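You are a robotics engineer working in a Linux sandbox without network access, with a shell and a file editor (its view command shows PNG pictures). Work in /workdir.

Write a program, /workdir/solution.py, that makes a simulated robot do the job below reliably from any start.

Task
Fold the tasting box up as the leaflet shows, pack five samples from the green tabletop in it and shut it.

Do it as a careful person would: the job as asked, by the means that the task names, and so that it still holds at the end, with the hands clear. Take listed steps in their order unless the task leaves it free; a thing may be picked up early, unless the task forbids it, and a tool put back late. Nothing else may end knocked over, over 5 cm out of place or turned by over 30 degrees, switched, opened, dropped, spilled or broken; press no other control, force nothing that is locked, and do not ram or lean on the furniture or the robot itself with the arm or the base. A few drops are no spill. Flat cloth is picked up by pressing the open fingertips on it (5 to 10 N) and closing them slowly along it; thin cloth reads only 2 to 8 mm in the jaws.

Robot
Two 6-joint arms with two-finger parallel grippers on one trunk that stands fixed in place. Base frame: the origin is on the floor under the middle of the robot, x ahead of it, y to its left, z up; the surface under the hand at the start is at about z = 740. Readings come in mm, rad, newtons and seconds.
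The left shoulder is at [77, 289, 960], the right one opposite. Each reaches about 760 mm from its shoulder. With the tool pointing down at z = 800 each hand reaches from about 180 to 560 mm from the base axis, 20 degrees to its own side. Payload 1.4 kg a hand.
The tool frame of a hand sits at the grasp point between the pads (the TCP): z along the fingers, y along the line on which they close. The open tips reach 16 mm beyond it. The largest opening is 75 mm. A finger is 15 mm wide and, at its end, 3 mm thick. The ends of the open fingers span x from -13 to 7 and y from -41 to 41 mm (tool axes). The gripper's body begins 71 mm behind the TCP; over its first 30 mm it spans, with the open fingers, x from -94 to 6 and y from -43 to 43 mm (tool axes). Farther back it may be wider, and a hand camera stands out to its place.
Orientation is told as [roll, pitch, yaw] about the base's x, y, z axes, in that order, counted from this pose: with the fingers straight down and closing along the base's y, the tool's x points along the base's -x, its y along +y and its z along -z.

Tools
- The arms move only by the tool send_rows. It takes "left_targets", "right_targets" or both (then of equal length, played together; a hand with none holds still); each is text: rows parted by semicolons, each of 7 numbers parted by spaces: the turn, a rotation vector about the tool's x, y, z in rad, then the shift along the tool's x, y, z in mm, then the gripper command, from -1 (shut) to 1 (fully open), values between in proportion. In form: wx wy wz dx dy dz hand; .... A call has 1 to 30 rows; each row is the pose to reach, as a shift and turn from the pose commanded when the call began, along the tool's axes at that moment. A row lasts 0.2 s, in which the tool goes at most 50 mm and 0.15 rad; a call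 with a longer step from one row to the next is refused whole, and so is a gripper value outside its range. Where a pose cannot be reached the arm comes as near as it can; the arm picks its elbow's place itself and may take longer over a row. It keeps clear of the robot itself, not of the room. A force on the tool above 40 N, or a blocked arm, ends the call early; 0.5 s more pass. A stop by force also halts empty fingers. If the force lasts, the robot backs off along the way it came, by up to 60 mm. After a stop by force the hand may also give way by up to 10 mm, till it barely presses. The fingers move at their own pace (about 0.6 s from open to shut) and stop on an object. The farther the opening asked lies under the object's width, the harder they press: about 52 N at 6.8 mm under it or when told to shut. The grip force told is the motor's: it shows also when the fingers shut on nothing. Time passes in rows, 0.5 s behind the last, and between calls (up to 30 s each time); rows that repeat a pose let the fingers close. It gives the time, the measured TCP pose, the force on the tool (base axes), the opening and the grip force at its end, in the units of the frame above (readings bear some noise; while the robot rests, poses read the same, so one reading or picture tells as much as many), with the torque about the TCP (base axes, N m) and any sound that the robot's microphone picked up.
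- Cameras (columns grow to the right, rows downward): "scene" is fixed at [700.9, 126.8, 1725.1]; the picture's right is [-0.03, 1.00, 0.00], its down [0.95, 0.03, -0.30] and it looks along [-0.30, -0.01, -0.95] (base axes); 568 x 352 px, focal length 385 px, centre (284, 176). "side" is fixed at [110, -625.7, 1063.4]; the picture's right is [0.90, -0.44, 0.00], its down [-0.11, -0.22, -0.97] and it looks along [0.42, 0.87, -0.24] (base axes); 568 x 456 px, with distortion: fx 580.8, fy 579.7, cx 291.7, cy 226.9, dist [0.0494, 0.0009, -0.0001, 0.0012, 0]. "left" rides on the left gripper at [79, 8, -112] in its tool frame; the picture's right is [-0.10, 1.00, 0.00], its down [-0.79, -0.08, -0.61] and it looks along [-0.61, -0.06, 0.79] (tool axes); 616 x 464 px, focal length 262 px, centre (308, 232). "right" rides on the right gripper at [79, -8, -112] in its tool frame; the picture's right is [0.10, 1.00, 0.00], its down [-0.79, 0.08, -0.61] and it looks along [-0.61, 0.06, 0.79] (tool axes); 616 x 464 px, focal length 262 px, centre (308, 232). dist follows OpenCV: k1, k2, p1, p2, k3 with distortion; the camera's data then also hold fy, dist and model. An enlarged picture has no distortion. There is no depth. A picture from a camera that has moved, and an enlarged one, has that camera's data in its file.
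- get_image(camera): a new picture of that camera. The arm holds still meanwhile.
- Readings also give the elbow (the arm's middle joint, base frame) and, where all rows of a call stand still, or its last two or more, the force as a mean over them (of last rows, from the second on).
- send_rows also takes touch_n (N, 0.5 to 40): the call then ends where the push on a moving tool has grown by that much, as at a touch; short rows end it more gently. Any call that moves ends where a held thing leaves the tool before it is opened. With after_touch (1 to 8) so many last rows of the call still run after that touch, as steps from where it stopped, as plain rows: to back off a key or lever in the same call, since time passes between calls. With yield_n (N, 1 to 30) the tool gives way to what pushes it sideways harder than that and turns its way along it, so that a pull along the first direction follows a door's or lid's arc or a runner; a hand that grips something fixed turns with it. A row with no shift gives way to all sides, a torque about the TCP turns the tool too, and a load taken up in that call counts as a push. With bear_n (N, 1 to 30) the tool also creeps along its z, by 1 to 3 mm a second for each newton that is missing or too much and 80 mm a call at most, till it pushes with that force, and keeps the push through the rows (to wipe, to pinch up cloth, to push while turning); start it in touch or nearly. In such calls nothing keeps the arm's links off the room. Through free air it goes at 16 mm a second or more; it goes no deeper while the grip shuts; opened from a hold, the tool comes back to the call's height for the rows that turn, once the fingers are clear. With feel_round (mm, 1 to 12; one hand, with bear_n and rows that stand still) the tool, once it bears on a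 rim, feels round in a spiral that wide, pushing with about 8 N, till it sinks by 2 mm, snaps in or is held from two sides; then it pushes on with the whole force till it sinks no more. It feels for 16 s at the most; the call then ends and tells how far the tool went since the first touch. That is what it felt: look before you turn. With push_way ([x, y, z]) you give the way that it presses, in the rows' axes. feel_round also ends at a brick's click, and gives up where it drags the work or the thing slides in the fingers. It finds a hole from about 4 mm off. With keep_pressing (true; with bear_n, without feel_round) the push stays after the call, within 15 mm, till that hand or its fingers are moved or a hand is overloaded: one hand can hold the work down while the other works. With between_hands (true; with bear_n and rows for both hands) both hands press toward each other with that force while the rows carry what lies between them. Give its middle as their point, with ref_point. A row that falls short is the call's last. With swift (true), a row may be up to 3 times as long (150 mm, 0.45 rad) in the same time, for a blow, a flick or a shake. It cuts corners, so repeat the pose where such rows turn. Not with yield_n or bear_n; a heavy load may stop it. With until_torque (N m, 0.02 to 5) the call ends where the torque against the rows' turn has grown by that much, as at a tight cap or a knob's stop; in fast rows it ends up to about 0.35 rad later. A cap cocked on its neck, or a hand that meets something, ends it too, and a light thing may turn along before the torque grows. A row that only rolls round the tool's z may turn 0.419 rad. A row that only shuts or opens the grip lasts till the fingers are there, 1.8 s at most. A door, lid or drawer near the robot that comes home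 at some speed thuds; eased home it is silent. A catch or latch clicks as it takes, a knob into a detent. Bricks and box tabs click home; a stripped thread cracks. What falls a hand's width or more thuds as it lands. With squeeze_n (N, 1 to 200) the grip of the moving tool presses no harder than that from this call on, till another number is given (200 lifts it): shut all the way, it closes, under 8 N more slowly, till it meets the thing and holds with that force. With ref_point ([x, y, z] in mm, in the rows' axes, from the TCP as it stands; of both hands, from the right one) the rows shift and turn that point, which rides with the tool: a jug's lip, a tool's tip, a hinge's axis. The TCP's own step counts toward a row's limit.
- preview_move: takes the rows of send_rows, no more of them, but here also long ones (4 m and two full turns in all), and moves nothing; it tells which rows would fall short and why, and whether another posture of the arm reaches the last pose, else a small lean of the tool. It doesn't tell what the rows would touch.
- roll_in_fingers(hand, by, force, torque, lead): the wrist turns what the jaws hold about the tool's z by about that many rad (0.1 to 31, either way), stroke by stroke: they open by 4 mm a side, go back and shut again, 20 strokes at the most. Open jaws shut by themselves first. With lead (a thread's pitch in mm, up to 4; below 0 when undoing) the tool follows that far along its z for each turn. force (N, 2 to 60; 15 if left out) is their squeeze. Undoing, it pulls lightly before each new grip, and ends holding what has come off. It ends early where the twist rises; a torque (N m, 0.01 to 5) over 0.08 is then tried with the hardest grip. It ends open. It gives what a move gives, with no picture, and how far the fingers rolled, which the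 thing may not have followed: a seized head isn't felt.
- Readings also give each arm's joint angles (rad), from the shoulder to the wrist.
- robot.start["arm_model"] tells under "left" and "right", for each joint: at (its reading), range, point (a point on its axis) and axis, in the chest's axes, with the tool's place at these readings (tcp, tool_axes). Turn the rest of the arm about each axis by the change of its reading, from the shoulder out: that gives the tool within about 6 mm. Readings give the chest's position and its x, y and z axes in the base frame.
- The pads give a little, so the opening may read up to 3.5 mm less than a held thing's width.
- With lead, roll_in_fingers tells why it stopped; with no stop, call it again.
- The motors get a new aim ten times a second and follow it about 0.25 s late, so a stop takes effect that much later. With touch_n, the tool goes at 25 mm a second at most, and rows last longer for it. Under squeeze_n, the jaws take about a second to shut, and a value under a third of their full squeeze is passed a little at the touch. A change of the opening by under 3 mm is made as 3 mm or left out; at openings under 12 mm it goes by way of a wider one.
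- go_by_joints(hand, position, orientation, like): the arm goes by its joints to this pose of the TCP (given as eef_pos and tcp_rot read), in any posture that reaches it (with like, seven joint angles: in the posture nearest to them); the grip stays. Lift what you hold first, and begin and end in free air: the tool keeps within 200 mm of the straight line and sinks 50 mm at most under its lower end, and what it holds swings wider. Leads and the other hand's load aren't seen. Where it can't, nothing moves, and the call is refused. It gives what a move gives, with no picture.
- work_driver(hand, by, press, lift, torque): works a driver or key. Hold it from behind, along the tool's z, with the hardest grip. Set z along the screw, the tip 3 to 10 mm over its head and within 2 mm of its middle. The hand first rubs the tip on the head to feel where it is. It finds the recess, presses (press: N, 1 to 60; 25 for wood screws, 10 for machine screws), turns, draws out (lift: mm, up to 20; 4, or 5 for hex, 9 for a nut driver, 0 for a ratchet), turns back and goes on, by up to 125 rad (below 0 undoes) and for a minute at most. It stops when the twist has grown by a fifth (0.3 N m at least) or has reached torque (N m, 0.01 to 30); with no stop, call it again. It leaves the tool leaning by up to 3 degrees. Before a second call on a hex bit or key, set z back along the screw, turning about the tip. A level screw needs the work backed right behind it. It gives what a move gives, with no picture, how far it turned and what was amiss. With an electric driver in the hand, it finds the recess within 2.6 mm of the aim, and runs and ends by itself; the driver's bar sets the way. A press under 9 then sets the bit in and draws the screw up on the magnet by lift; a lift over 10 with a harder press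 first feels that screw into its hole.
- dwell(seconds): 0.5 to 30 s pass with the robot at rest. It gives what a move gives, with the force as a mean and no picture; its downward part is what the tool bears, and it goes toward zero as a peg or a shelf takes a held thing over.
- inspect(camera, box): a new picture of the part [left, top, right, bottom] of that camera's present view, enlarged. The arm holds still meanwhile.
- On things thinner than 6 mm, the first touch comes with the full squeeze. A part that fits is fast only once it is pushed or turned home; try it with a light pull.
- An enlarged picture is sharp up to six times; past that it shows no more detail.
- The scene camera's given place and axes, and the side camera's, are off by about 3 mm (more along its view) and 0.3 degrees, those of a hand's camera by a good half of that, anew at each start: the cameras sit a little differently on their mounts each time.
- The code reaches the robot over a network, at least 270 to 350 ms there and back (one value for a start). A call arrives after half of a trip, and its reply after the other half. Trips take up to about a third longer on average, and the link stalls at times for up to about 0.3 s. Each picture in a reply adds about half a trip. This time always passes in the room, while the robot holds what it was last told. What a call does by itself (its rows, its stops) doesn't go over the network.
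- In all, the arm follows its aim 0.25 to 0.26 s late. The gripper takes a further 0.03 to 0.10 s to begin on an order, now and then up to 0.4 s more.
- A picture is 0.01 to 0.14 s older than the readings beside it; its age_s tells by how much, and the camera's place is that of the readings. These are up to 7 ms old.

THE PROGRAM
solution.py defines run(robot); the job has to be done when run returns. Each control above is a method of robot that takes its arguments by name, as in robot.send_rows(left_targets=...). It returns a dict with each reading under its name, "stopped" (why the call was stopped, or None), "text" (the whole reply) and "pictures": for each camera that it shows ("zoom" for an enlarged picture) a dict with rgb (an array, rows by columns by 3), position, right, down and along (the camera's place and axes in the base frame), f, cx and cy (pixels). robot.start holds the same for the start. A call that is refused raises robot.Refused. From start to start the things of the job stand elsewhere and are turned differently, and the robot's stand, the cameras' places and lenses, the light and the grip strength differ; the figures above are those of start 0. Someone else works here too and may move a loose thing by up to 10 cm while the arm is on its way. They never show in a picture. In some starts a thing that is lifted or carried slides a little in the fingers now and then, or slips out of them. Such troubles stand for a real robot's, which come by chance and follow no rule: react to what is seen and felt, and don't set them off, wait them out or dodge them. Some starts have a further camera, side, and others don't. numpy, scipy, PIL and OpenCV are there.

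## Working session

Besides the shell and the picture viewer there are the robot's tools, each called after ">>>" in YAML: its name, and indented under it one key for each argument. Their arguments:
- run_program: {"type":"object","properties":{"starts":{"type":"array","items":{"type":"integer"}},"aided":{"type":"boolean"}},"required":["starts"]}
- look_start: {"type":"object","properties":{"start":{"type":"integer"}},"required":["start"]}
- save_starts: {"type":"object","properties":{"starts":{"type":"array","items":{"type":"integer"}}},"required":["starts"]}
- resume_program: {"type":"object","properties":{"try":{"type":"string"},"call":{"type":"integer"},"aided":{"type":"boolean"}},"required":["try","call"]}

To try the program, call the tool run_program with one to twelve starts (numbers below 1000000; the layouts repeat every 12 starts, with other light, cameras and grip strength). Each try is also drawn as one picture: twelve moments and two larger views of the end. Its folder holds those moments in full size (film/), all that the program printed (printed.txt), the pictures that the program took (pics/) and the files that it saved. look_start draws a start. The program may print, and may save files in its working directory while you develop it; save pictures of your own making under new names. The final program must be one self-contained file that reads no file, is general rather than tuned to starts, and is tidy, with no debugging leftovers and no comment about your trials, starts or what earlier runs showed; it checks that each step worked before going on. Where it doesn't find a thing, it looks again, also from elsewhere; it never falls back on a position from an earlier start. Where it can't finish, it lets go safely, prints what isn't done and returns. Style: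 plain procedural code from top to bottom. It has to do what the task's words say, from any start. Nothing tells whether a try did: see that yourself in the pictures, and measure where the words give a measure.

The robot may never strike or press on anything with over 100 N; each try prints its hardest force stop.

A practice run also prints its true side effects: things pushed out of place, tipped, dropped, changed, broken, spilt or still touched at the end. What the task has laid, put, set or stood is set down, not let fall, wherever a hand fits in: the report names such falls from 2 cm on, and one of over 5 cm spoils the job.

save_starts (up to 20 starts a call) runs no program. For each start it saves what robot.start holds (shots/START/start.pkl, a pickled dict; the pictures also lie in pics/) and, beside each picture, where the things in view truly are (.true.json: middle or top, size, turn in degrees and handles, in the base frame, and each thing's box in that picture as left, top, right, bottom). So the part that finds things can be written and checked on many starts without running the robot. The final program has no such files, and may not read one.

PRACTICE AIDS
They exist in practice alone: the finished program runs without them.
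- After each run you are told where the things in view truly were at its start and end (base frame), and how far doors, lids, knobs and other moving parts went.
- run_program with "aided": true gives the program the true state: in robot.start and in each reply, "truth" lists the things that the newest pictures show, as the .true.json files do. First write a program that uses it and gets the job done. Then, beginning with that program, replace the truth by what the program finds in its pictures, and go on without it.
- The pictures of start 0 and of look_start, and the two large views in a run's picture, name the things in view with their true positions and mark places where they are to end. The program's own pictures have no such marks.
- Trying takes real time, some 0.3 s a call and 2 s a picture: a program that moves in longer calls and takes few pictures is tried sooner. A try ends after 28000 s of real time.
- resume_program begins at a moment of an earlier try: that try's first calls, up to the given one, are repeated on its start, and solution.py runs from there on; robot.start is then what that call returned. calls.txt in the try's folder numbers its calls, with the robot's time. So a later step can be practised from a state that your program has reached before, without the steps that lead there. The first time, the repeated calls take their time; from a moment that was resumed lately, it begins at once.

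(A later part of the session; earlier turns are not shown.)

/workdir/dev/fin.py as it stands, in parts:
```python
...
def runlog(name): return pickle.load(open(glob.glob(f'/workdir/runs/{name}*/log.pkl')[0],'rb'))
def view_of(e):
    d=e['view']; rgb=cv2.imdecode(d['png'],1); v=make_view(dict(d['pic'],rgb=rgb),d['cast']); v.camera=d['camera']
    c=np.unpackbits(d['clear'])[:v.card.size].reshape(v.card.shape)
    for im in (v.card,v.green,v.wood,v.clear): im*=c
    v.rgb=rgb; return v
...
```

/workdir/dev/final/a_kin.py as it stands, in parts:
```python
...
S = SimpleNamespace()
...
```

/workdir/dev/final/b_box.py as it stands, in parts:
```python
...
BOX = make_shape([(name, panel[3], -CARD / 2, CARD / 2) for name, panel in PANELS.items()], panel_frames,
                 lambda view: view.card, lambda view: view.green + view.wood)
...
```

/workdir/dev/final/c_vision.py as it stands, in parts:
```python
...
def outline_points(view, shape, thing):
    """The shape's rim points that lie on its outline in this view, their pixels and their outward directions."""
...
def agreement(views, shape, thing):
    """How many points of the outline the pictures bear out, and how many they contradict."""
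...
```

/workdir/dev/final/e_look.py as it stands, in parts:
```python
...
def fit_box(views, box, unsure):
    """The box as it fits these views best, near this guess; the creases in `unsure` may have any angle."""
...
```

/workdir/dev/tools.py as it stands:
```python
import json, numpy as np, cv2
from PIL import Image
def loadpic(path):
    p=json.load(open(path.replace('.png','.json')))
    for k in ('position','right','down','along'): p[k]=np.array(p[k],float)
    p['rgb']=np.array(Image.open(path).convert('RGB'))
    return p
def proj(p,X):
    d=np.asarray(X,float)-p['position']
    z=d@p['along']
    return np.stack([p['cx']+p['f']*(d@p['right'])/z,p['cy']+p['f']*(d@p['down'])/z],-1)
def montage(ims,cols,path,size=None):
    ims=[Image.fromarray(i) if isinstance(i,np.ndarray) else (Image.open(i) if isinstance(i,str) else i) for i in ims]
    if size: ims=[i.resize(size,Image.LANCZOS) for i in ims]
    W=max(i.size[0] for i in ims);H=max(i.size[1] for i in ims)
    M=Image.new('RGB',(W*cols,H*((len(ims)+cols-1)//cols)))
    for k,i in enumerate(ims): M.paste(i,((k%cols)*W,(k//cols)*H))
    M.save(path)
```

```bash
cd /workdir && cat dev/final/g_lid.py; ls runs | tail -22; cat vb.sh; cat dev/fin.py; cat dev/v.py
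```

```text
# ---------------------------------------------------------------- steps 6 and 7: back wall, wings, tuck flap
# The right hand holds the tray by its front wall and turns and tips it, so that the left hand gets at the lid.

def pointing(point, along, backs):
    """A tool at this point, its fingers pointing `along` and their broad backs turned toward `backs`."""
    z = np.array(along) / np.linalg.norm(along)
    y = np.cross(backs, z) / np.linalg.norm(np.cross(backs, z))
    return pose(np.c_[np.cross(y, z), y, z], point)


TRAY_GRIP = tool((-42, -73, 14), 0, (-33, 0), frame=np.eye(4))
PINCHES = {'far wing': pointing((120, 243, 0), (-0.2, -1, 0), X), 'near wing': pointing((-121, 243, 0), (0.1, -1, 0), -X),
           'flap': pointing((45, 297, 0), (0.3, -1, 0), X)}
STAND_OFF = shift(0, 0, -42)
TRUNK_X = 165


def pinch_on(name, box, **angles):
    return panel_frames({**box, **angles})[name] @ PINCHES[name]


def box_top():
    return placed(BOX, S.box, BOX.rim)[:, 2].max() - TABLE


def hold_tray():
    """The right hand pinches the doubled front wall from above."""
    travel(R, shift(0, 0, 60) @ frame_of(S.box) @ TRAY_GRIP, 75, 36)
    if look(R) > 15:
        raise Halted('the box has moved')
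    glide(R, shift(0, 0, 60) @ frame_of(S.box) @ TRAY_GRIP)
    settle(R)
    glide(R, frame_of(S.box) @ TRAY_GRIP, 10)
    wait(R, 1)
    pinch(R)
    S.grip = TRAY_GRIP


def tip_tray(degrees):
    for S.box['tip'] in np.linspace(S.box['tip'], degrees, 2 + int(abs(degrees - S.box['tip']) / 8))[1:].tolist():
        glide(R, frame_of(S.box) @ S.grip, 10, 0.06)


def release_tray():
    tip_tray(0)
    S.grip = None
    wait(R, 2)
    wait(R, 3, 36)
    rise(R, 78, 20)


def look_at_tray(*hands, unsure=()):
    """Checks that the tray is still held, and notes how it lies in the fingers."""
    play()
    if not holds_card(R):
        S.grip, S.box['tip'] = None, 0
        raise Halted('the tray has slipped out of the fingers')
    look(*hands, unsure=unsure)
    if S.grip is None:
        raise Halted('the tray had to be put down')
    S.grip = inv(frame_of(S.box)) @ S.arm[R].aim


def bring_tray(handiest, tip, left_poses):
    """Takes the tray to a place at which, tipped, it leaves the left hand free to take left_poses(box), and tips it."""
    def suits(box, spare):
        margin, tipped = 0.02 + spare / 100, {**box, 'tip': tip}
        return (all(reachable(R, frame_of(b) @ TRAY_GRIP, margin) for b in (box, tipped))
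                and all(reachable(L, T, margin) for T in left_poses(tipped)))

    for _ in range(3):
        if S.grip is None:
            park(L, box_top() + 25)
            play()
            hold_tray()
        tip_tray(0)
        goal = S.box if suits(S.box, 2) else best_place(suits, handiest)
        level = next(box for box in ({**goal, 'yaw': goal['yaw'] - less} for less in range(0, 180, 5))
                     if placed(BOX, box, BOX.rim)[:, 0].min() > TRUNK_X)
        for box in (S.box, route(level), level, {**level, 'tip': tip}, {**goal, 'tip': tip}):
            glide(R, shift(0, 0, 3) @ frame_of(box) @ S.grip, 10, 0.055)
        S.box = {**goal, 'tip': tip}
        glide(R, frame_of(S.box) @ S.grip, rows=2)
        look_at_tray()
        if suits({**S.box, 'tip': 0}, -1):
            return
    raise Halted('the tray did not get to its place')


def take_panel(name):
    """The left hand comes up to the panel from its free end and pinches it; to the near wing it crosses the lowered lid."""
    tip, ready = S.box['tip'], pinch_on(name, S.box) @ STAND_OFF
    if name == 'near wing':
        ready = shift(25 * panel_frames(S.box)['lid'][:3, 2]) @ ready
        tip_tray(max(0, tip - 17))
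        together()
    travel(L, ready, box_top() + 20, 62)
    together()
    tip_tray(tip)
    look_at_tray(L)
    glide(L, pinch_on(name, S.box) @ STAND_OFF, 15)
    settle(L)
    glide(L, pinch_on(name, S.box), 12)
    wait(L, 1)
    pinch(L)


def leave_panel(width):
    wait(L, 1)
    wait(L, 3, width)
    glide(L, S.arm[L].aim @ STAND_OFF, 15)
    wait(L, 1)
    together()
    tip_tray(0)
    together()
    park(L, box_top() + 25)
    look_at_tray(unsure=S.doubt)


def raise_back():
    """The left hand holds the lid up by a wing while the tray is let down, and then bends the back wall upright."""
    def poses(box):
        return [pinch_on('far wing', box) @ STAND_OFF] + [pinch_on('far wing', box, tip=t, back=b, lid=l)
                                                          for t, b, l in ((0, 54, 0), (0, 104, -10))]

    def bend(tip, back, lid, force):
        S.box.update(tip=tip, back=back, lid=lid)
        frame, left, right = panel_frames(S.box)['lid'], pinch_on('far wing', S.box), frame_of(S.box) @ S.grip
        hinge, push = apply(frame, LID_V * Y), force * frame[:3, 2]
        glide(L, left, 50, 0.15, wrench(left, push, hinge), rows=5)
        glide(R, right, 50, 0.15, wrench(right, -push, hinge) + np.r_[-6 * Z * (tip == 0 < force), 0, 0, 0], rows=5)
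        together()

    S.doubt, bent = ('back', 'lid'), S.box['back'] + S.box['lid']
    tip = max(0, 40 - bent)
    bring_tray((420, 120, 55), tip, poses)
    take_panel('far wing')
    for stage in ((30, 12, 0, 1.3), (20, 26, 0, 2), (10, 40, 0, 2.6), (0, 54, 0, 3.2), (0, 70, 0, 5), (0, 82, 0, 6),
                  (0, 94, -4, 7), (0, 104, -10, 8)):
        if stage[1] > bent:
            bend(*stage)
    dwell(6)
    for stage in ((0, 75, 5, 0), (0, 55, 5, 0), (10, 41, 2, 0)):
        bend(*stage)
    leave_panel(62)


def raise_back_wall():
    for hand in SIGN:
        park(hand)
    find_samples(5)
    persist('raising the back wall', lambda: S.box['back'] > 30, raise_back)


def fold_panel(name, top, rest, seconds, slope, handiest):
    """Pinches a wing or the flap and turns it about its crease to `top`, from where it springs back to `rest`."""
    def poses(box):
        turned = [pinch_on(name, box, **{name: angle}) for angle in (S.box[name], rest, top / 2, top)]
        return turned + [T @ STAND_OFF for T in turned[:2]]

    S.doubt = (name,)
    bring_tray(handiest, np.clip(slope - S.box['back'] - S.box['lid'], 0, 40), poses)
    take_panel(name)
    for angle in np.linspace(S.box[name], top, 13)[1:]:
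        glide(L, pinch_on(name, S.box, **{name: angle}), rad=0.12)
    wait(L, 3)
    dwell(seconds)
    S.set[name] = holds_card(L)
    for S.box[name] in np.linspace(top, rest, 6)[1:].tolist():
        glide(L, pinch_on(name, S.box), rad=0.14)
    leave_panel(30)


def fold_wings_and_flap():
    for name, least, *how in (('far wing', 76, 155, 88, 8, 56, (425, 115, 60)), ('near wing', 76, 155, 88, 8, 70, (425, 115, 60)),
                              ('flap', 35, 102, 49, 0.5, 0, (420, 80, 0))):
        persist(f'folding the {name}', lambda: S.set.get(name) and S.box[name] > least, lambda: fold_panel(name, *how))
    release_tray()
061_start24
062_start25
062_start26
062_start27
062_start28
062_start29
062_start30
062_start31
062_start32
062_start33
062_start34
062_start35
062_start36
067_start148
067_start149
067_start150
067_start159
067_start26
067_start31
067_start32
067_start33
closing_ok.py
#!/bin/bash
# vb.sh RUN from to : compact verbose log between call numbers
awk -v a=$2 -v b=$3 '{ if (match($0,/#[0-9]+/)) n=substr($0,RSTART+1,RLENGTH-1)+0; if (n>=a && n<=b) print }' /workdir/runs/$1/verb.txt | sed -E 's/^ *[0-9]+ +//; s/\| TRUE \[\(\[([0-9-]+)\.0, ([0-9-]+)\.0, [0-9]+\.0\], ([0-9-]+)\.0, ([0-9.-]+)\)\]/|\1,\2,\3/; s/ +/ /g; s/\[ /[/g; s/\.0 / /g; s/the force on the tool passed its limit.*/FORCE/' | cut -c1-${W:-170}
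# loads the final program's pieces into the caller's namespace, plus offline helpers
import glob,pickle,json,sys,time
for f in sorted(glob.glob('/workdir/dev/final/[a-z]_*.py')): exec(compile(open(f).read(),f,'exec'))
exec(open('/workdir/dev/tools.py').read())
np.set_printoptions(precision=2,suppress=True,linewidth=200)
def shot(n):
    s=pickle.load(open(f'/workdir/shots/{n}/start.pkl','rb'))
    tr=[x for f in glob.glob(f'/workdir/shots/{n}/pics/*.true.json') for x in (lambda j:j if isinstance(j,list) else j.get('things',j))(json.load(open(f)))]
    b=[x for x in tr if x['name']=='tasting box'][0]
    return s,dict(x=b['centre'][0],y=b['centre'][1],yaw=b['yaw']),sorted({(*x['centre'][:2],x['yaw']) for x in tr if x['name']=='sample'})
def draw(rgb,view,shape,thing,k=1):
    I=cv2.resize(rgb,None,fx=k,fy=k,interpolation=cv2.INTER_CUBIC)
    for p in outline_points(view,shape,thing)[1]: cv2.circle(I,tuple(int(round(((c+.5)*k-.5)*8)) for c in p),6,(0,0,255),-1,cv2.LINE_AA,3)
    for p in find_edges(view,shape,thing,3)[2]: cv2.circle(I,tuple(int(round(((c+.5)*k-.5)*8)) for c in p),5,(255,0,0),-1,cv2.LINE_AA,3)
    return I
def classes(v): return (np.dstack([v.card,v.green+v.card*.8,v.wood]).clip(0,1)*255).astype(np.uint8)
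def runlog(name): return pickle.load(open(glob.glob(f'/workdir/runs/{name}*/log.pkl')[0],'rb'))
def view_of(e):
    d=e['view']; rgb=cv2.imdecode(d['png'],1); v=make_view(dict(d['pic'],rgb=rgb),d['cast']); v.camera=d['camera']
    c=np.unpackbits(d['clear'])[:v.card.size].reshape(v.card.shape)
    for im in (v.card,v.green,v.wood,v.clear): im*=c
    v.rgb=rgb; return v
def shown(v,shape=None,thing=None):
    I=v.rgb.copy(); I[cv2.morphologyEx(v.clear.astype(np.uint8),cv2.MORPH_GRADIENT,np.ones((2,2)))>0]=(255,0,255)
    return draw(I,v,shape,thing) if shape else I
def start_view(n,cam='scene'):
    s,b,sm=shot(n); begin(SimpleNamespace(start=s)); note_lenses(s['pictures'])
    v=make_view(s['pictures'][cam],S.lens[cam].cast); v.rgb=s['pictures'][cam]['rgb']
    blank_out(v,[p for h in SIGN for p in robot_parts(h,h==cam)],7)
    return v,dict(dict.fromkeys(CREASES,0.0),**b,tip=0),sm
exec(open('/workdir/dev/fin.py').read())
import os
# v.py RUN n1 n2 ...: logged views with the fitted outline (from the next look)
g=runlog(sys.argv[1])['log']; ims=[]
for n in map(int,sys.argv[2:]):
    i=[k for k,e in enumerate(g) if e['n']==n][0]; e=g[i]; v=view_of(e)
    box=next((x['box'] for x in g[i:i+4] if 'box' in x), e['view']['box'])
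    I=shown(v,BOX,box) if box else shown(v); C=classes(v)
    cv2.putText(I,str(n),(5,20),0,.6,(0,255,255),2)
    ims.append(cv2.resize(I,(560,380))); 
    if os.environ.get('C'): ims.append(cv2.resize(C,(560,380)))
while len(ims)%3 and len(ims)>3: ims.append(ims[0]*0)
cv2.imwrite('/tmp/m.png',np.vstack([np.hstack(ims[i:i+3]) for i in range(0,len(ims),3)])[...,::-1])
```

```bash
cd /workdir && W=190 ./vb.sh 067_start149 655 720 | tail -30; echo; grep -n "UNREACH" runs/067_start149/verb.txt | cut -c1-220; grep -n "UNREACH" runs/067_start159/verb.txt | cut -c1-220;  grep -n "UNREACH" runs/067_start148/verb.txt | cut -c1-220; cat dev/x.py
```

```text
#655 view_at_box r[9 -49 141] e[4 -4 1] F[-12 -9 -3] w75 N0 |428,58,0 [(498, 64, 754, -87), (467, 58, 754, 90), (438, 58, 754, -87), (402, 61, 754, -89), (464, 55, 776, -82)]
#656 in tray False ['x=-25 y=2 z=3 yaw=0'] |428,58,0 [(498, 64, 754, -87), (467, 58, 754, 90), (438, 58, 754, -87), (402, 61, 754, -89), (464, 55, 776, -82)]
==== #656 shut_lid
#657 regain r[-2 -106 60] e[-2 -1 0] F[1 0 3] w0 N37 |428,58,0 wt=80 fw=90 iw=99 nfe=90 ffe=90 ns=89 fs=89 nbe=87 fbe=84
#659 swing_lid l[2 260 37] e[-1 -1 -3] F[0 0 2] w63.6 N0 |428,58,0 wt=80 fw=90 iw=99 nfe=90 ffe=90 lf=52 nlw=90 flw=88
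#663 look l r moved 0: front=90 top=83 inner=97 back=35 lid=3 flap=55 ns=90 nfe=90 nbe=80 nw=98 fs=90 ffe=90 fbe=93 fw=92 x=426 y=62 yaw=-0 |428,58,0 wt=80 fw=90 iw=99 nfe=90 ffe=90 lf=52 nl
#664 settle l[3 190 32] e[0 0 -1] F[4 5 -2] w63.6 N0 r[-1 -92 24] e[-1 0 -1] F[0 -1 3] w0 N38 |428,58,0 fw=90 iw=99 wt=80 nfe=90 ffe=90 bw=42 lf=52 nlw=90
#665 settle r[-2 -92 23] e[-2 0 -2] F[-1 -1 2] w0 N37 |428,58,0 fw=90 iw=99 wt=80 nfe=90 ffe=90 bw=42 lf=52 nlw=90
#667 settle l[2 60 60] e[-1 1 -3] F[1 3 4] w63.8 N1 r[1 -35 171] e[1 1 0] F[-7 -4 0] w0 N38 |428,53,1 lf=52 bw=90 l=48 nbe=90 fbe=90 nlw=90 flw=88 ns=89 fs=89
#669 settle l[2 56 40] e[-1 3 0] F[-1 4 8] w64 N2 r[0 -84 63] e[0 1 -1] F[6 2 -3] w0 N37 |427,57,0 bw=87 wt=80 lf=92 fw=90 iw=99 l=84 nbe=89 fbe=89 nfe=90
#671 work_on_lid l[-148 417 195] e[0 -1 0] F[0 -1 -4] w74.8 N0 r[0 -130 102] e[0 0 -3] F[-1 1 -4] w0 N37 |428,58,0 wt=80 lf=91 fw=90 iw=99 nfe=90 ffe=90 l=87 nlw=89 flw=88
#672 look moved 1: front=90 top=83 inner=97 back=86 lid=86 flap=88 ns=90 nfe=90 nbe=82 nw=98 fs=90 ffe=90 fbe=93 fw=92 x=425 y=62 yaw=-0 |428,58,0 wt=80 lf=91 fw=90 iw=99 nfe=90 ffe=90 l=87 
#673 settle r[-1 -63 100] e[-1 2 0] F[-12 -10 -2] w0 N37 |428,58,0 wt=80 lf=91 iw=99 fw=90 l=87 nfe=90 ffe=90 nlw=89 flw=88
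#674 press_seam r[-1 -64 71] e[-1 1 -1] F[0 1 2] w0 N38 |428,58,0 wt=80 lf=91 iw=99 fw=90 l=87 nfe=90 ffe=90 nlw=89 flw=88
#675 press_seam r[-1 -66 53] e[-1 -1 -1] F[3 3 9] w0 N38 |428,58,0 wt=80 lf=88 iw=99 fw=90 l=92 nfe=90 ffe=90 nlw=89 flw=88
#676 work_on_lid r[-143 -544 194] e[0 -1 -1] F[5 -5 2] w74.5 N0 |428,58,0 nbe=89 bw=88 fbe=90
#679 work_on_lid l[-146 418 197] e[1 1 2] F[1 -1 -3] w74.8 N0 r[-143 -544 194] e[0 -1 -1] F[5 -4 1] w74.5 N0 |428,58,0 nbe=89 bw=88 fbe=90
STUCK the box was lost from sight

182: 725 UNREACHABLE right stroke 1394 roll_front 1426 [486.  55. 770.] (array([0.7, 1.4, 0.2, 1.3, 1.8, 0.6]), np.float64(-0.050789919401702265))
318:1164 UNREACHABLE right let_go 1003 persist 1024 [ 372. -210.  848.] (array([ 0.7,  1.1,  1.4,  1.6,  2.4, -0.4]), np.float64(-0.025642501343594803))
319:1164 UNREACHABLE right let_go 1003 persist 1024 [ 372. -210.  848.] (array([ 0.7,  1.1,  1.4,  1.6,  2.4, -0.4]), np.float64(-0.025642501343594803))
# experiment: staged drops, to practise the recovery
_put_in, _count = put_in, [0]
def put_in(z, overhang):
    _count[0] += 1
    seed = int(abs(sum(S.robot.start['left_eef_pos']) + S.robot.start['t']) * 10); rng = np.random.default_rng(seed + _count[0])
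    S.__dict__.setdefault('staged', [])
    k = len(S.packed)
    if k not in (1, 3, 4) or k in S.staged: return _put_in(z, overhang)
    S.staged.append(k); mode = {1: 2, 3: seed % 3, 4: (1, 2, 3, 4, 5)[seed % 5]}[k]
    u = 54 - 29 * k; rise(R, 80); B = frame_of(S.box)
    if mode == 0: T = tool((u + rng.uniform(-10, 25), rng.uniform(-20, 10), 78), 90 + rng.uniform(-20, 20), (-5, -22))
    if mode == 1: T = tool((u + 20, -88, 78), 90 + rng.uniform(-30, 30), (-5, -22))
    if mode == 2: T = tool((u, -68 + rng.uniform(-5, 15), 78), 90 + rng.uniform(-15, 15), (-5, -22))
    if mode in (3, 5): T = tool((u + 45, 0, 78), 90, (-5, -22))
    if mode == 4:
        T = next((P for P in (tool((a, -290, 66), 90, (-b, 66)) for b in (0, 15, 30) for a in (0, -50, 40)) if reachable(R, P) and room_around({**S.box, 'y': S.box['y'] - 110}) > 0 and within_table(P[:2, 3]) > 30
                  and cKDTree(S.fixtures).query(P[:2, 3])[0] > 60), tool((u, 0, 78), 90, (-5, -22)))
    if not reachable(R, T): print('skipped', mode); return _put_in(z, overhang)
    travel(R, T, 110 if mode == 4 else 80); wait(R, 2); play()
    wait(R, 4, 40); rise(R, 120); wait(R, 3, 0); play(); print('STAGED', mode, end=' '); say('STAGED', mode, truth())
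    return False
```

```bash
cd /workdir && C=1 python3 dev/v.py 067_start149 677 678 680 && W=230 ./vb.sh 067_start149 655 720 | grep look; python3 - <<'E'
import pickle
g=pickle.load(open('/workdir/runs/067_start149/log.pkl','rb'))['log']
print([(e['n'],e['call']) for e in g[-10:]])
E
```

```text
#663 look l r moved 0: front=90 top=83 inner=97 back=35 lid=3 flap=55 ns=90 nfe=90 nbe=80 nw=98 fs=90 ffe=90 fbe=93 fw=92 x=426 y=62 yaw=-0 |428,58,0 wt=80 fw=90 iw=99 nfe=90 ffe=90 lf=52 nlw=90 flw=88
#672 look moved 1: front=90 top=83 inner=97 back=86 lid=86 flap=88 ns=90 nfe=90 nbe=82 nw=98 fs=90 ffe=90 fbe=93 fw=92 x=425 y=62 yaw=-0 |428,58,0 wt=80 lf=91 fw=90 iw=99 nfe=90 ffe=90 l=87 nlw=89 flw=88
[(671, 'send_rows'), (672, 'inspect'), (673, 'send_rows'), (674, 'send_rows'), (675, 'send_rows'), (676, 'send_rows'), (677, 'inspect'), (678, 'inspect'), (679, 'send_rows'), (680, 'inspect')]
```

View /tmp/m.png

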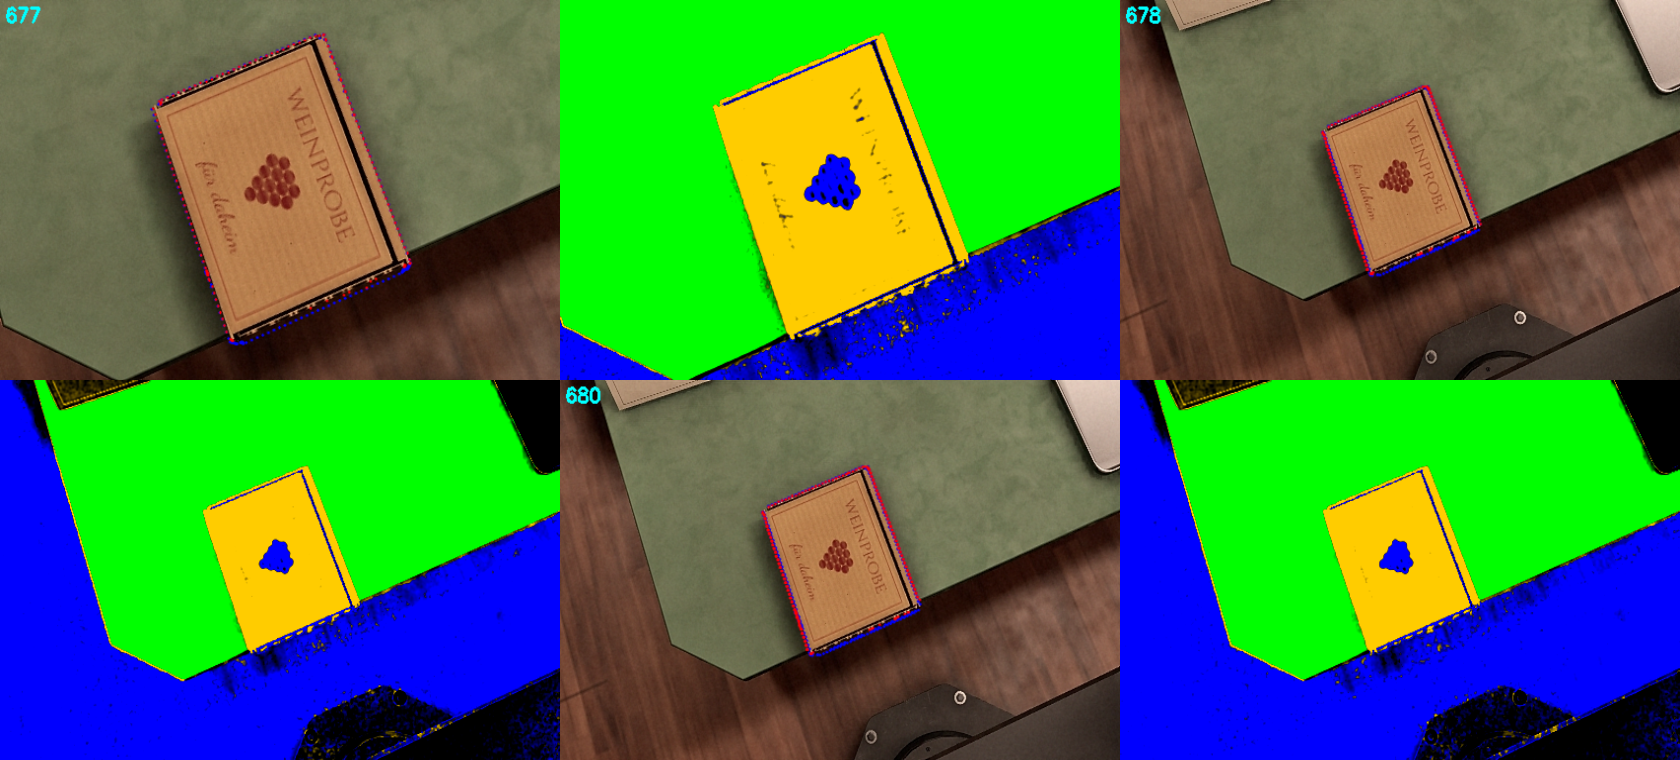

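```bash
cd /workdir && cat > /tmp/t.py <<'E'
exec(open('/workdir/dev/fin.py').read())
for run in ['067_start149','067_start26','067_start32','067_start33','067_start148','067_start150']:
    g=runlog(run); 
    st=g['snap'][-1]['state']; vars(S).update(st); S.doubt=('back','lid')
    es=[e for e in g['log'] if 'view' in e and e['view']['cam']=='scene'][-3:]
    for e in es:
        v=view_of(e); b=e['view']['box']
        f=fit_box([v],b,('lid',))
        rim,pixels,normals=outline_points(v,BOX,f)
        print(run,e['n'],agreement([v],BOX,f),len(rim),{k:round(f[k],1) for k in ('x','y','yaw','back','lid')})
E
python3 /tmp/t.py
```

```text
067_start149 677 (86, 43) 181 {'x': 425.0, 'y': 62.6, 'yaw': -0.3, 'back': 87.0, 'lid': 90.0}
067_start149 678 (211, 83) 314 {'x': 427.0, 'y': 61.3, 'yaw': -0.3, 'back': 83.4, 'lid': 92.1}
067_start149 680 (216, 63) 297 {'x': 427.6, 'y': 61.5, 'yaw': -0.3, 'back': 83.7, 'lid': 92.6}
067_start26 669 (164, 1) 226 {'x': 442.5, 'y': 55.8, 'yaw': 1.1, 'back': 88.6, 'lid': 90.0}
067_start26 674 (170, 3) 247 {'x': 455.8, 'y': 38.9, 'yaw': 1.2, 'back': 88.0, 'lid': 85.5}
067_start26 679 (149, 2) 214 {'x': 456.0, 'y': 39.2, 'yaw': 1.1, 'back': 92.2, 'lid': 90.0}
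067_start32 463 (65, 0) 224 {'x': 422.3, 'y': 73.9, 'yaw': -0.1, 'back': 88.2, 'lid': 79.8}
067_start32 473 (202, 5) 230 {'x': 443.9, 'y': 70.3, 'yaw': 7.5, 'back': 87.6, 'lid': 79.3}
067_start32 479 (204, 1) 207 {'x': 443.9, 'y': 70.4, 'yaw': 7.5, 'back': 88.2, 'lid': 88.7}
067_start33 530 (304, 1) 315 {'x': 423.7, 'y': 72.0, 'yaw': -0.1, 'back': 39.2, 'lid': -0.4}
067_start33 545 (161, 2) 171 {'x': 424.2, 'y': 67.8, 'yaw': 0.5, 'back': 86.5, 'lid': 85.0}
067_start33 550 (155, 4) 162 {'x': 424.0, 'y': 68.0, 'yaw': 0.6, 'back': 87.0, 'lid': 90.0}
067_start148 486 (197, 1) 312 {'x': 417.2, 'y': 81.2, 'yaw': -0.8, 'back': 38.3, 'lid': -1.3}
067_start148 499 (89, 1) 193 {'x': 417.4, 'y': 82.4, 'yaw': -0.8, 'back': 87.3, 'lid': 89.4}
067_start148 504 (84, 3) 188 {'x': 416.9, 'y': 82.6, 'yaw': -0.8, 'back': 87.6, 'lid': 89.9}
067_start150 510 (212, 6) 273 {'x': 417.6, 'y': 97.3, 'yaw': 1.5, 'back': 52.8, 'lid': 50.8}
067_start150 525 (111, 2) 180 {'x': 419.1, 'y': 97.6, 'yaw': 1.9, 'back': 87.2, 'lid': 90.0}
067_start150 530 (116, 4) 184 {'x': 419.4, 'y': 97.8, 'yaw': 1.9, 'back': 87.3, 'lid': 90.0}
```

```bash
cd /workdir && W=200 ./vb.sh 067_start149 329 656 | grep -E "STOP|STAGED|in tray|swept|sample x|samples|pack_one|put_in" | cut -c1-200 | head -90
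```

```text
#329 put_in r[-28 -298 80] e[-3 -4 -3] F[7 2 -2] w24.6 N23 |422,78,0 [(392, -223, 823, -101), (710, -226, 751, -119), (535, -242, 751, -89), (467, -202, 751, -81), (606, -278, 751, -116)]
#333 put_in r[-30 -294 81] e[-3 1 -2] F[6 1 -2] w24.6 N23 |422,78,0 [(392, -220, 824, -101), (710, -226, 751, -119), (535, -242, 751, -89), (467, -202, 751, -81), (606, -278, 751, -116)]
#341 pack_one r[74 9 93] e[12 7 15] F[0 0 3] w31.3 N0 |422,78,0 [(488, 76, 754, -92), (710, -226, 751, -119), (535, -242, 751, -89), (467, -202, 751, -81), (606, -278, 751, -116)]
#342 pack_one r[45 -282 52] e[0 -4 -1] F[0 0 3] w55.2 N0 |428,58,0 [(492, 63, 754, -92), (710, -226, 751, -119), (535, -242, 751, -89), (467, -202, 751, -81), (606, -278, 751, -116)]
#345 sample x=464 y=-193 yaw=8 |428,58,0 [(492, 63, 754, -92), (710, -226, 751, -119), (535, -242, 751, -89), (467, -202, 751, -81), (606, -278, 751, -116)]
#350 pack_one r[39 -255 9] e[0 -1 1] F[0 0 4] w24.6 N24 |428,58,0 [(492, 63, 754, -92), (710, -226, 751, -119), (535, -242, 751, -89), (467, -202, 751, -81), (606, -278, 751, -116)]
#351 put_in r[18 -64 75] e[-7 1 -3] F[-6 -4 0] w24.6 N25 |428,58,0 [(492, 63, 754, -92), (447, -10, 818, -102), (535, -242, 751, -89), (606, -278, 751, -116), (710, -226, 751, -119)]
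#352 put_in r[24 -62 123] e[-1 4 3] F[4 2 -1] w0 N17 |428,58,0 [(493, 63, 754, -92), (445, 66, 754, 104), (535, -242, 751, -89), (606, -278, 751, -116), (710, -226, 751, -119)]
STAGED 2 |428,58,0 [(493, 63, 754, -92), (445, 66, 754, 104), (535, -242, 751, -89), (606, -278, 751, -116), (710, -226, 751, -119)]
#353 pack_one r[23 -61 122] e[-2 5 2] F[1 -1 0] w12 N0 |428,58,0 [(493, 63, 754, -92), (445, 66, 754, 104), (535, -242, 751, -89), (606, -278, 751, -116), (710, -226, 751, -119)]
#357 find_samples r[-93 -264 230] e[1 -1 0] F[5 0 3] w75 N0 |428,58,0 [(493, 63, 754, -92), (445, 66, 754, 104), (535, -242, 751, -89), (606, -278, 751, -116), (710, -226, 751, -119)]
#360 find_samples r[7 -184 230] e[1 -1 0] F[-6 -5 -3] w75 N0 |428,58,0 [(493, 63, 754, -92), (445, 66, 754, 104), (535, -242, 751, -89), (606, -278, 751, -116), (710, -226, 751, -119)]
#363 find_samples r[-24 -393 230] e[-1 -1 0] F[5 0 3] w75 N0 |428,58,0 [(493, 63, 754, -92), (445, 66, 754, 104), (535, -242, 751, -89), (606, -278, 751, -116), (710, -226, 751, -119)]
#366 find_samples r[-65 -98 229] e[0 5 -1] F[-4 -5 -4] w75 N0 |428,58,0 [(493, 63, 754, -92), (445, 66, 754, 104), (535, -242, 751, -89), (606, -278, 751, -116), (710, -226, 751, -119)]
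samples [[602, -270, -28], [704, -217, -30], [532, -236, -3]]
#374 in tray True ['x=62 y=2 z=3 yaw=0', 'x=440 y=73 z=6 yaw=195 tilt=1'] |428,58,0 [(493, 63, 754, -92), (445, 66, 754, 104), (535, -242, 751, -89), (606, -278, 751, -116), (710, -226, 751, -119)]
#376 sample x=443 y=72 z=6 yaw=194 tilt=1 |428,58,0 [(493, 63, 754, -92), (445, 66, 754, 104), (535, -242, 751, -89), (606, -278, 751, -116), (710, -226, 751, -119)]
#379 pack_one r[11 6 12] e[-1 -2 -2] F[-4 -2 2] w24.6 N24 |428,58,0 [(493, 63, 754, -92), (439, 65, 754, 103), (535, -242, 751, -89), (606, -278, 751, -116), (710, -226, 751, -119)]
#380 send_rows STOP stopped in row 8 (right hand): the held thing left the tool; the commanded pose is now the measured one {'stopped in row 8 (right hand)': 'the held thing left the tool; the command
#387 find_samples r[-96 -259 229] e[-2 4 -1] F[4 2 3] w75 N0 |428,58,0 [(493, 63, 754, -92), (439, 64, 754, 105), (535, -242, 751, -89), (606, -278, 751, -116), (710, -226, 751, -119)]
#390 find_samples r[5 -182 227] e[0 0 -3] F[-7 -5 -4] w75 N0 |428,58,0 [(493, 63, 754, -92), (439, 64, 754, 105), (535, -242, 751, -89), (606, -278, 751, -116), (710, -226, 751, -119)]
#393 find_samples r[-22 -393 230] e[2 0 0] F[6 0 3] w75 N0 |428,58,0 [(493, 63, 754, -92), (439, 64, 754, 105), (535, -242, 751, -89), (606, -278, 751, -116), (710, -226, 751, -119)]
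#396 find_samples r[-69 -100 228] e[-4 3 -2] F[-5 -5 -4] w75 N0 |428,58,0 [(493, 63, 754, -92), (439, 64, 754, 105), (535, -242, 751, -89), (606, -278, 751, -116), (710, -226, 751, -119)]
samples [[602, -270, -28], [703, -217, -29], [532, -236, -2]]
#404 in tray True ['x=62 y=2 z=3 yaw=0', 'x=435 y=70 z=3 yaw=192 tilt=2'] |428,58,0 [(493, 63, 754, -92), (439, 64, 754, 105), (535, -242, 751, -89), (606, -278, 751, -116), (710, -226, 751, -119)]
#406 sample x=436 y=68 z=3 yaw=195 tilt=2 |428,58,0 [(493, 63, 754, -92), (439, 64, 754, 105), (535, -242, 751, -89), (606, -278, 751, -116), (710, -226, 751, -119)]
#408 pack_one r[6 7 8] e[-1 1 -3] F[-1 1 3] w24.6 N22 |428,58,0 [(493, 63, 754, -92), (434, 62, 754, 106), (535, -242, 751, -89), (606, -278, 751, -116), (710, -226, 751, -119)]
#411 put_in r[7 5 83] e[1 -1 -3] F[-11 -9 -2] w24.6 N22 |428,58,0 [(493, 63, 754, -92), (435, 61, 830, 105), (535, -242, 751, -89), (606, -278, 751, -116), (710, -226, 751, -119)]
#416 put_in r[6 6 84] e[1 0 -2] F[-10 -7 -2] w24.6 N22 |428,58,0 [(493, 63, 754, -92), (436, 61, 831, 105), (535, -242, 751, -89), (606, -278, 751, -116), (710, -226, 751, -119)]
#423 pack_one r[40 7 79] e[7 5 1] F[-1 -1 -5] w31.3 N0 |428,58,0 [(498, 64, 754, -87), (464, 58, 754, 89), (535, -242, 751, -89), (606, -278, 751, -116), (710, -226, 751, -119)]
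#424 pack_one r[104 -304 53] e[0 -6 0] F[0 -1 3] w55.2 N0 |428,58,0 [(498, 64, 754, -87), (464, 58, 754, 89), (535, -242, 751, -89), (606, -278, 751, -116), (710, -226, 751, -119)]
#426 sample x=533 y=-234 yaw=-1 |428,58,0 [(498, 64, 754, -87), (464, 58, 754, 89), (535, -242, 751, -89), (606, -278, 751, -116), (710, -226, 751, -119)]
#431 pack_one r[108 -296 7] e[-1 -1 -1] F[0 -1 4] w24.6 N26 |428,58,0 [(498, 64, 754, -87), (464, 58, 754, 89), (535, -242, 751, -90), (606, -278, 751, -116), (710, -226, 751, -119)]
#432 send_rows STOP stopped in row 8 (right hand): the held thing left the tool; the commanded pose is now the measured one {'stopped in row 8 (right hand)': 'the held thing left the tool; the command
samples [[608, -271, -22], [703, -218, -29], [551, -283, -1]]
#439 pack_one r[123 -341 51] e[-1 3 -2] F[1 0 2] w48.9 N0 |428,58,0 [(498, 64, 754, -87), (464, 58, 754, 89), (556, -289, 751, -93), (612, -279, 751, -111), (710, -226, 751, -119)]
#441 sample x=553 y=-282 yaw=-4 |428,58,0 [(498, 64, 754, -87), (464, 58, 754, 89), (556, -289, 751, -93), (612, -279, 751, -111), (710, -226, 751, -119)]
#444 pack_one r[125 -341 6] e[-1 2 -2] F[3 -1 4] w24.6 N23 |428,58,0 [(498, 64, 754, -87), (464, 58, 754, 89), (551, -288, 751, -94), (612, -279, 751, -111), (710, -226, 751, -119)]
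#447 put_in r[126 -351 82] e[-1 -8 -1] F[-13 1 -2] w24.6 N23 |428,58,0 [(498, 64, 754, -87), (464, 58, 754, 89), (553, -299, 828, -95), (612, -279, 751, -111), (710, -226, 751, -119)]
#451 put_in r[126 -353 79] e[0 -10 -4] F[-14 1 -1] w24.6 N23 |428,58,0 [(498, 64, 754, -87), (464, 58, 754, 89), (553, -300, 823, -95), (612, -279, 751, -111), (710, -226, 751, -119)]
#459 pack_one r[8 7 82] e[4 5 4] F[0 0 -4] w31.3 N0 |428,58,0 [(498, 64, 754, -87), (466, 58, 754, 90), (431, 58, 754, -91), (612, -279, 751, -111), (710, -226, 751, -119)]
#460 pack_one r[183 -341 50] e[-1 -9 -3] F[1 -1 2] w55.2 N0 |428,58,0 [(498, 64, 754, -87), (466, 58, 754, 90), (431, 58, 754, -91), (612, -279, 751, -111), (710, -226, 751, -119)]
#462 sample x=609 y=-271 yaw=-20 |428,58,0 [(498, 64, 754, -87), (466, 58, 754, 90), (431, 58, 754, -91), (612, -279, 751, -111), (710, -226, 751, -119)]
#466 pack_one r[184 -335 6] e[-1 -2 -3] F[-4 0 3] w25 N25 |428,58,0 [(498, 64, 754, -87), (466, 58, 754, 90), (431, 58, 754, -91), (611, -278, 752, -110), (710, -226, 751, -119)]
#467 send_rows STOP stopped in row 6 (right hand): the held thing left the tool; the commanded pose is now the measured one {'stopped in row 6 (right hand)': 'the held thing left the tool; the command
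samples [[612, -271, -20], [704, -217, -31]]
#475 pack_one r[184 -327 51] e[-3 5 -2] F[-2 0 2] w55 N0 |428,58,0 [(498, 64, 754, -87), (466, 58, 754, 90), (431, 58, 754, -91), (617, -278, 751, -108), (710, -226, 751, -119)]
#477 sample x=613 y=-271 yaw=-17 |428,58,0 [(498, 64, 754, -87), (466, 58, 754, 90), (431, 58, 754, -91), (617, -278, 751, -108), (710, -226, 751, -119)]
#482 pack_one r[189 -334 14] e[1 -1 4] F[1 -1 5] w25.2 N22 |428,58,0 [(498, 64, 754, -87), (466, 58, 754, 90), (431, 58, 754, -91), (616, -277, 751, -108), (710, -226, 751, -119)]
#483 send_rows STOP stopped in row 7 (right hand): the held thing left the tool; the commanded pose is now the measured one {'stopped in row 7 (right hand)': 'the held thing left the tool; the command
samples [[623, -283, -21], [703, -217, -29]]
#491 pack_one r[196 -343 51] e[-3 3 -4] F[-3 -1 3] w55 N0 |428,58,0 [(498, 64, 754, -87), (466, 58, 754, 90), (431, 58, 754, -91), (627, -291, 751, -110), (710, -226, 751, -119)]
#494 sample x=623 y=-286 yaw=-20 |428,58,0 [(498, 64, 754, -87), (466, 58, 754, 90), (431, 58, 754, -91), (627, -291, 751, -110), (710, -226, 751, -119)]
#497 pack_one r[198 -349 8] e[1 -1 -3] F[1 0 4] w24.6 N25 |428,58,0 [(498, 64, 754, -87), (466, 58, 754, 90), (431, 58, 754, -91), (627, -291, 753, -112), (710, -226, 751, -119)]
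#500 put_in r[195 -358 81] e[-2 -9 -5] F[-16 1 -2] w24.6 N25 |428,58,0 [(498, 64, 754, -87), (466, 58, 754, 90), (431, 58, 754, -91), (625, -300, 826, -113), (710, -226, 751, -119)]
#504 put_in r[200 -359 82] e[1 -11 -4] F[-16 0 -1] w24.6 N24 |428,58,0 [(498, 64, 754, -87), (466, 58, 754, 90), (431, 58, 754, -91), (627, -301, 827, -113), (710, -226, 751, -119)]
#511 pack_one r[-20 4 80] e[5 2 2] F[-1 0 -3] w31.3 N0 |428,58,0 [(498, 64, 754, -87), (466, 58, 754, 90), (438, 58, 754, -87), (402, 61, 754, -89), (710, -226, 751, -119)]
#513 sample x=705 y=-220 yaw=-32 |428,58,0 [(498, 64, 754, -87), (466, 58, 754, 90), (438, 58, 754, -87), (402, 61, 754, -89), (710, -226, 751, -119)]
samples [[598, -227, -29]]
#527 pack_one r[171 -282 53] e[-2 7 0] F[2 1 3] w55 N0 |428,58,0 [(498, 64, 754, -87), (466, 58, 754, 90), (438, 58, 754, -87), (402, 61, 754, -89), (603, -235, 751, -118)]
#529 sample x=600 y=-227 yaw=-26 |428,58,0 [(498, 64, 754, -87), (466, 58, 754, 90), (438, 58, 754, -87), (402, 61, 754, -89), (603, -235, 751, -118)]
#533 pack_one r[175 -286 4] e[-1 2 -4] F[4 0 3] w24.6 N22 |428,58,0 [(498, 64, 754, -87), (466, 58, 754, 90), (438, 58, 754, -87), (402, 61, 754, -89), (601, -233, 751, -116)]
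#534 put_in r[-23 1 69] e[-6 1 -9] F[6 5 -1] w24.6 N22 |428,58,0 [(498, 64, 754, -87), (466, 58, 754, 90), (438, 58, 754, -87), (402, 61, 754, -89), (404, 57, 816, -91)]
#535 put_in r[-20 4 125] e[-3 4 5] F[2 2 -1] w0 N17 |428,58,0 [(498, 64, 754, -87), (467, 58, 754, 90), (438, 58, 754, -87), (402, 61, 754, -89), (464, 55, 776, -82)]
STAGED 3 |428,58,0 [(498, 64, 754, -87), (467, 58, 754, 90), (438, 58, 754, -87), (402, 61, 754, -89), (464, 55, 776, -82)]
#536 pack_one r[-20 4 125] e[-3 4 5] F[1 2 -2] w12 N0 |428,58,0 [(498, 64, 754, -87), (467, 58, 754, 90), (438, 58, 754, -87), (402, 61, 754, -89), (464, 55, 776, -82)]
#541 find_samples r[-95 -256 232] e[1 6 2] F[5 0 2] w75 N0 |428,58,0 [(498, 64, 754, -87), (467, 58, 754, 90), (438, 58, 754, -87), (402, 61, 754, -89), (464, 55, 776, -82)]
#544 find_samples r[4 -181 229] e[1 1 -1] F[-6 -5 -4] w75 N0 |428,58,0 [(498, 64, 754, -87), (467, 58, 754, 90), (438, 58, 754, -87), (402, 61, 754, -89), (464, 55, 776, -82)]
#547 find_samples r[-24 -391 230] e[2 1 0] F[5 -1 3] w75 N0 |428,58,0 [(498, 64, 754, -87), (467, 58, 754, 90), (438, 58, 754, -87), (402, 61, 754, -89), (464, 55, 776, -82)]
#550 find_samples r[-69 -102 230] e[-2 0 0] F[-5 -6 -5] w75 N0 |428,58,0 [(498, 64, 754, -87), (467, 58, 754, 90), (438, 58, 754, -87), (402, 61, 754, -89), (464, 55, 776, -82)]
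samples []
#558 in tray False ['x=-25 y=2 z=3 yaw=0'] |428,58,0 [(498, 64, 754, -87), (467, 58, 754, 90), (438, 58, 754, -87), (402, 61, 754, -89), (464, 55, 776, -82)]
#566 find_samples r[-96 -257 231] e[0 5 1] F[5 2 4] w75 N0 |428,58,0 [(498, 64, 754, -87), (467, 58, 754, 90), (438, 58, 754, -87), (402, 61, 754, -89), (464, 55, 776, -82)]
#569 find_samples r[4 -182 228] e[0 0 -2] F[-6 -5 -4] w75 N0 |428,58,0 [(498, 64, 754, -87), (467, 58, 754, 90), (438, 58, 754, -87), (402, 61, 754, -89), (464, 55, 776, -82)]
#572 find_samples r[-24 -392 231] e[2 0 1] F[5 1 3] w75 N0 |428,58,0 [(498, 64, 754, -87), (467, 58, 754, 90), (438, 58, 754, -87), (402, 61, 754, -89), (464, 55, 776, -82)]
#575 find_samples r[-70 -96 229] e[-4 6 -1] F[-5 -7 -3] w75 N0 |428,58,0 [(498, 64, 754, -87), (467, 58, 754, 90), (438, 58, 754, -87), (402, 61, 754, -89), (464, 55, 776, -82)]
samples []
#583 in tray False ['x=-25 y=2 z=3 yaw=0'] |428,58,0 [(498, 64, 754, -87), (467, 58, 754, 90), (438, 58, 754, -87), (402, 61, 754, -89), (464, 55, 776, -82)]
#590 find_samples r[-92 -263 230] e[2 0 0] F[5 0 2] w75 N0 |428,58,0 [(498, 64, 754, -87), (467, 58, 754, 90), (438, 58, 754, -87), (402, 61, 754, -89), (464, 55, 776, -82)]
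#593 find_samples r[6 -184 228] e[1 -1 -2] F[-7 -5 -4] w75 N0 |428,58,0 [(498, 64, 754, -87), (467, 58, 754, 90), (438, 58, 754, -87), (402, 61, 754, -89), (464, 55, 776, -82)]
#596 find_samples r[-22 -393 231] e[1 -1 1] F[6 0 3] w75 N0 |428,58,0 [(498, 64, 754, -87), (467, 58, 754, 90), (438, 58, 754, -87), (402, 61, 754, -89), (464, 55, 776, -82)]
#599 find_samples r[-70 -98 230] e[-5 5 0] F[-6 -6 -4] w75 N0 |428,58,0 [(498, 64, 754, -87), (467, 58, 754, 90), (438, 58, 754, -87), (402, 61, 754, -89), (464, 55, 776, -82)]
samples []
#607 in tray False ['x=-25 y=2 z=3 yaw=0'] |428,58,0 [(498, 64, 754, -87), (467, 58, 754, 90), (438, 58, 754, -87), (402, 61, 754, -89), (464, 55, 776, -82)]
#614 find_samples r[-95 -261 231] e[0 1 1] F[5 2 4] w75 N0 |428,58,0 [(498, 64, 754, -87), (467, 58, 754, 90), (438, 58, 754, -87), (402, 61, 754, -89), (464, 55, 776, -82)]
#617 find_samples r[4 -182 228] e[-1 1 -2] F[-6 -5 -4] w75 N0 |428,58,0 [(498, 64, 754, -87), (467, 58, 754, 90), (438, 58, 754, -87), (402, 61, 754, -89), (464, 55, 776, -82)]
#620 find_samples r[-24 -397 231] e[0 -5 1] F[5 1 3] w75 N0 |428,58,0 [(498, 64, 754, -87), (467, 58, 754, 90), (438, 58, 754, -87), (402, 61, 754, -89), (464, 55, 776, -82)]
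#623 find_samples r[-69 -100 230] e[-3 3 0] F[-6 -6 -3] w75 N0 |428,58,0 [(498, 64, 754, -87), (467, 58, 754, 90), (438, 58, 754, -87), (402, 61, 754, -89), (464, 55, 776, -82)]
samples []
#631 in tray False ['x=-25 y=2 z=3 yaw=0'] |428,58,0 [(498, 64, 754, -87), (467, 58, 754, 90), (438, 58, 754, -87), (402, 61, 754, -89), (464, 55, 776, -82)]
```

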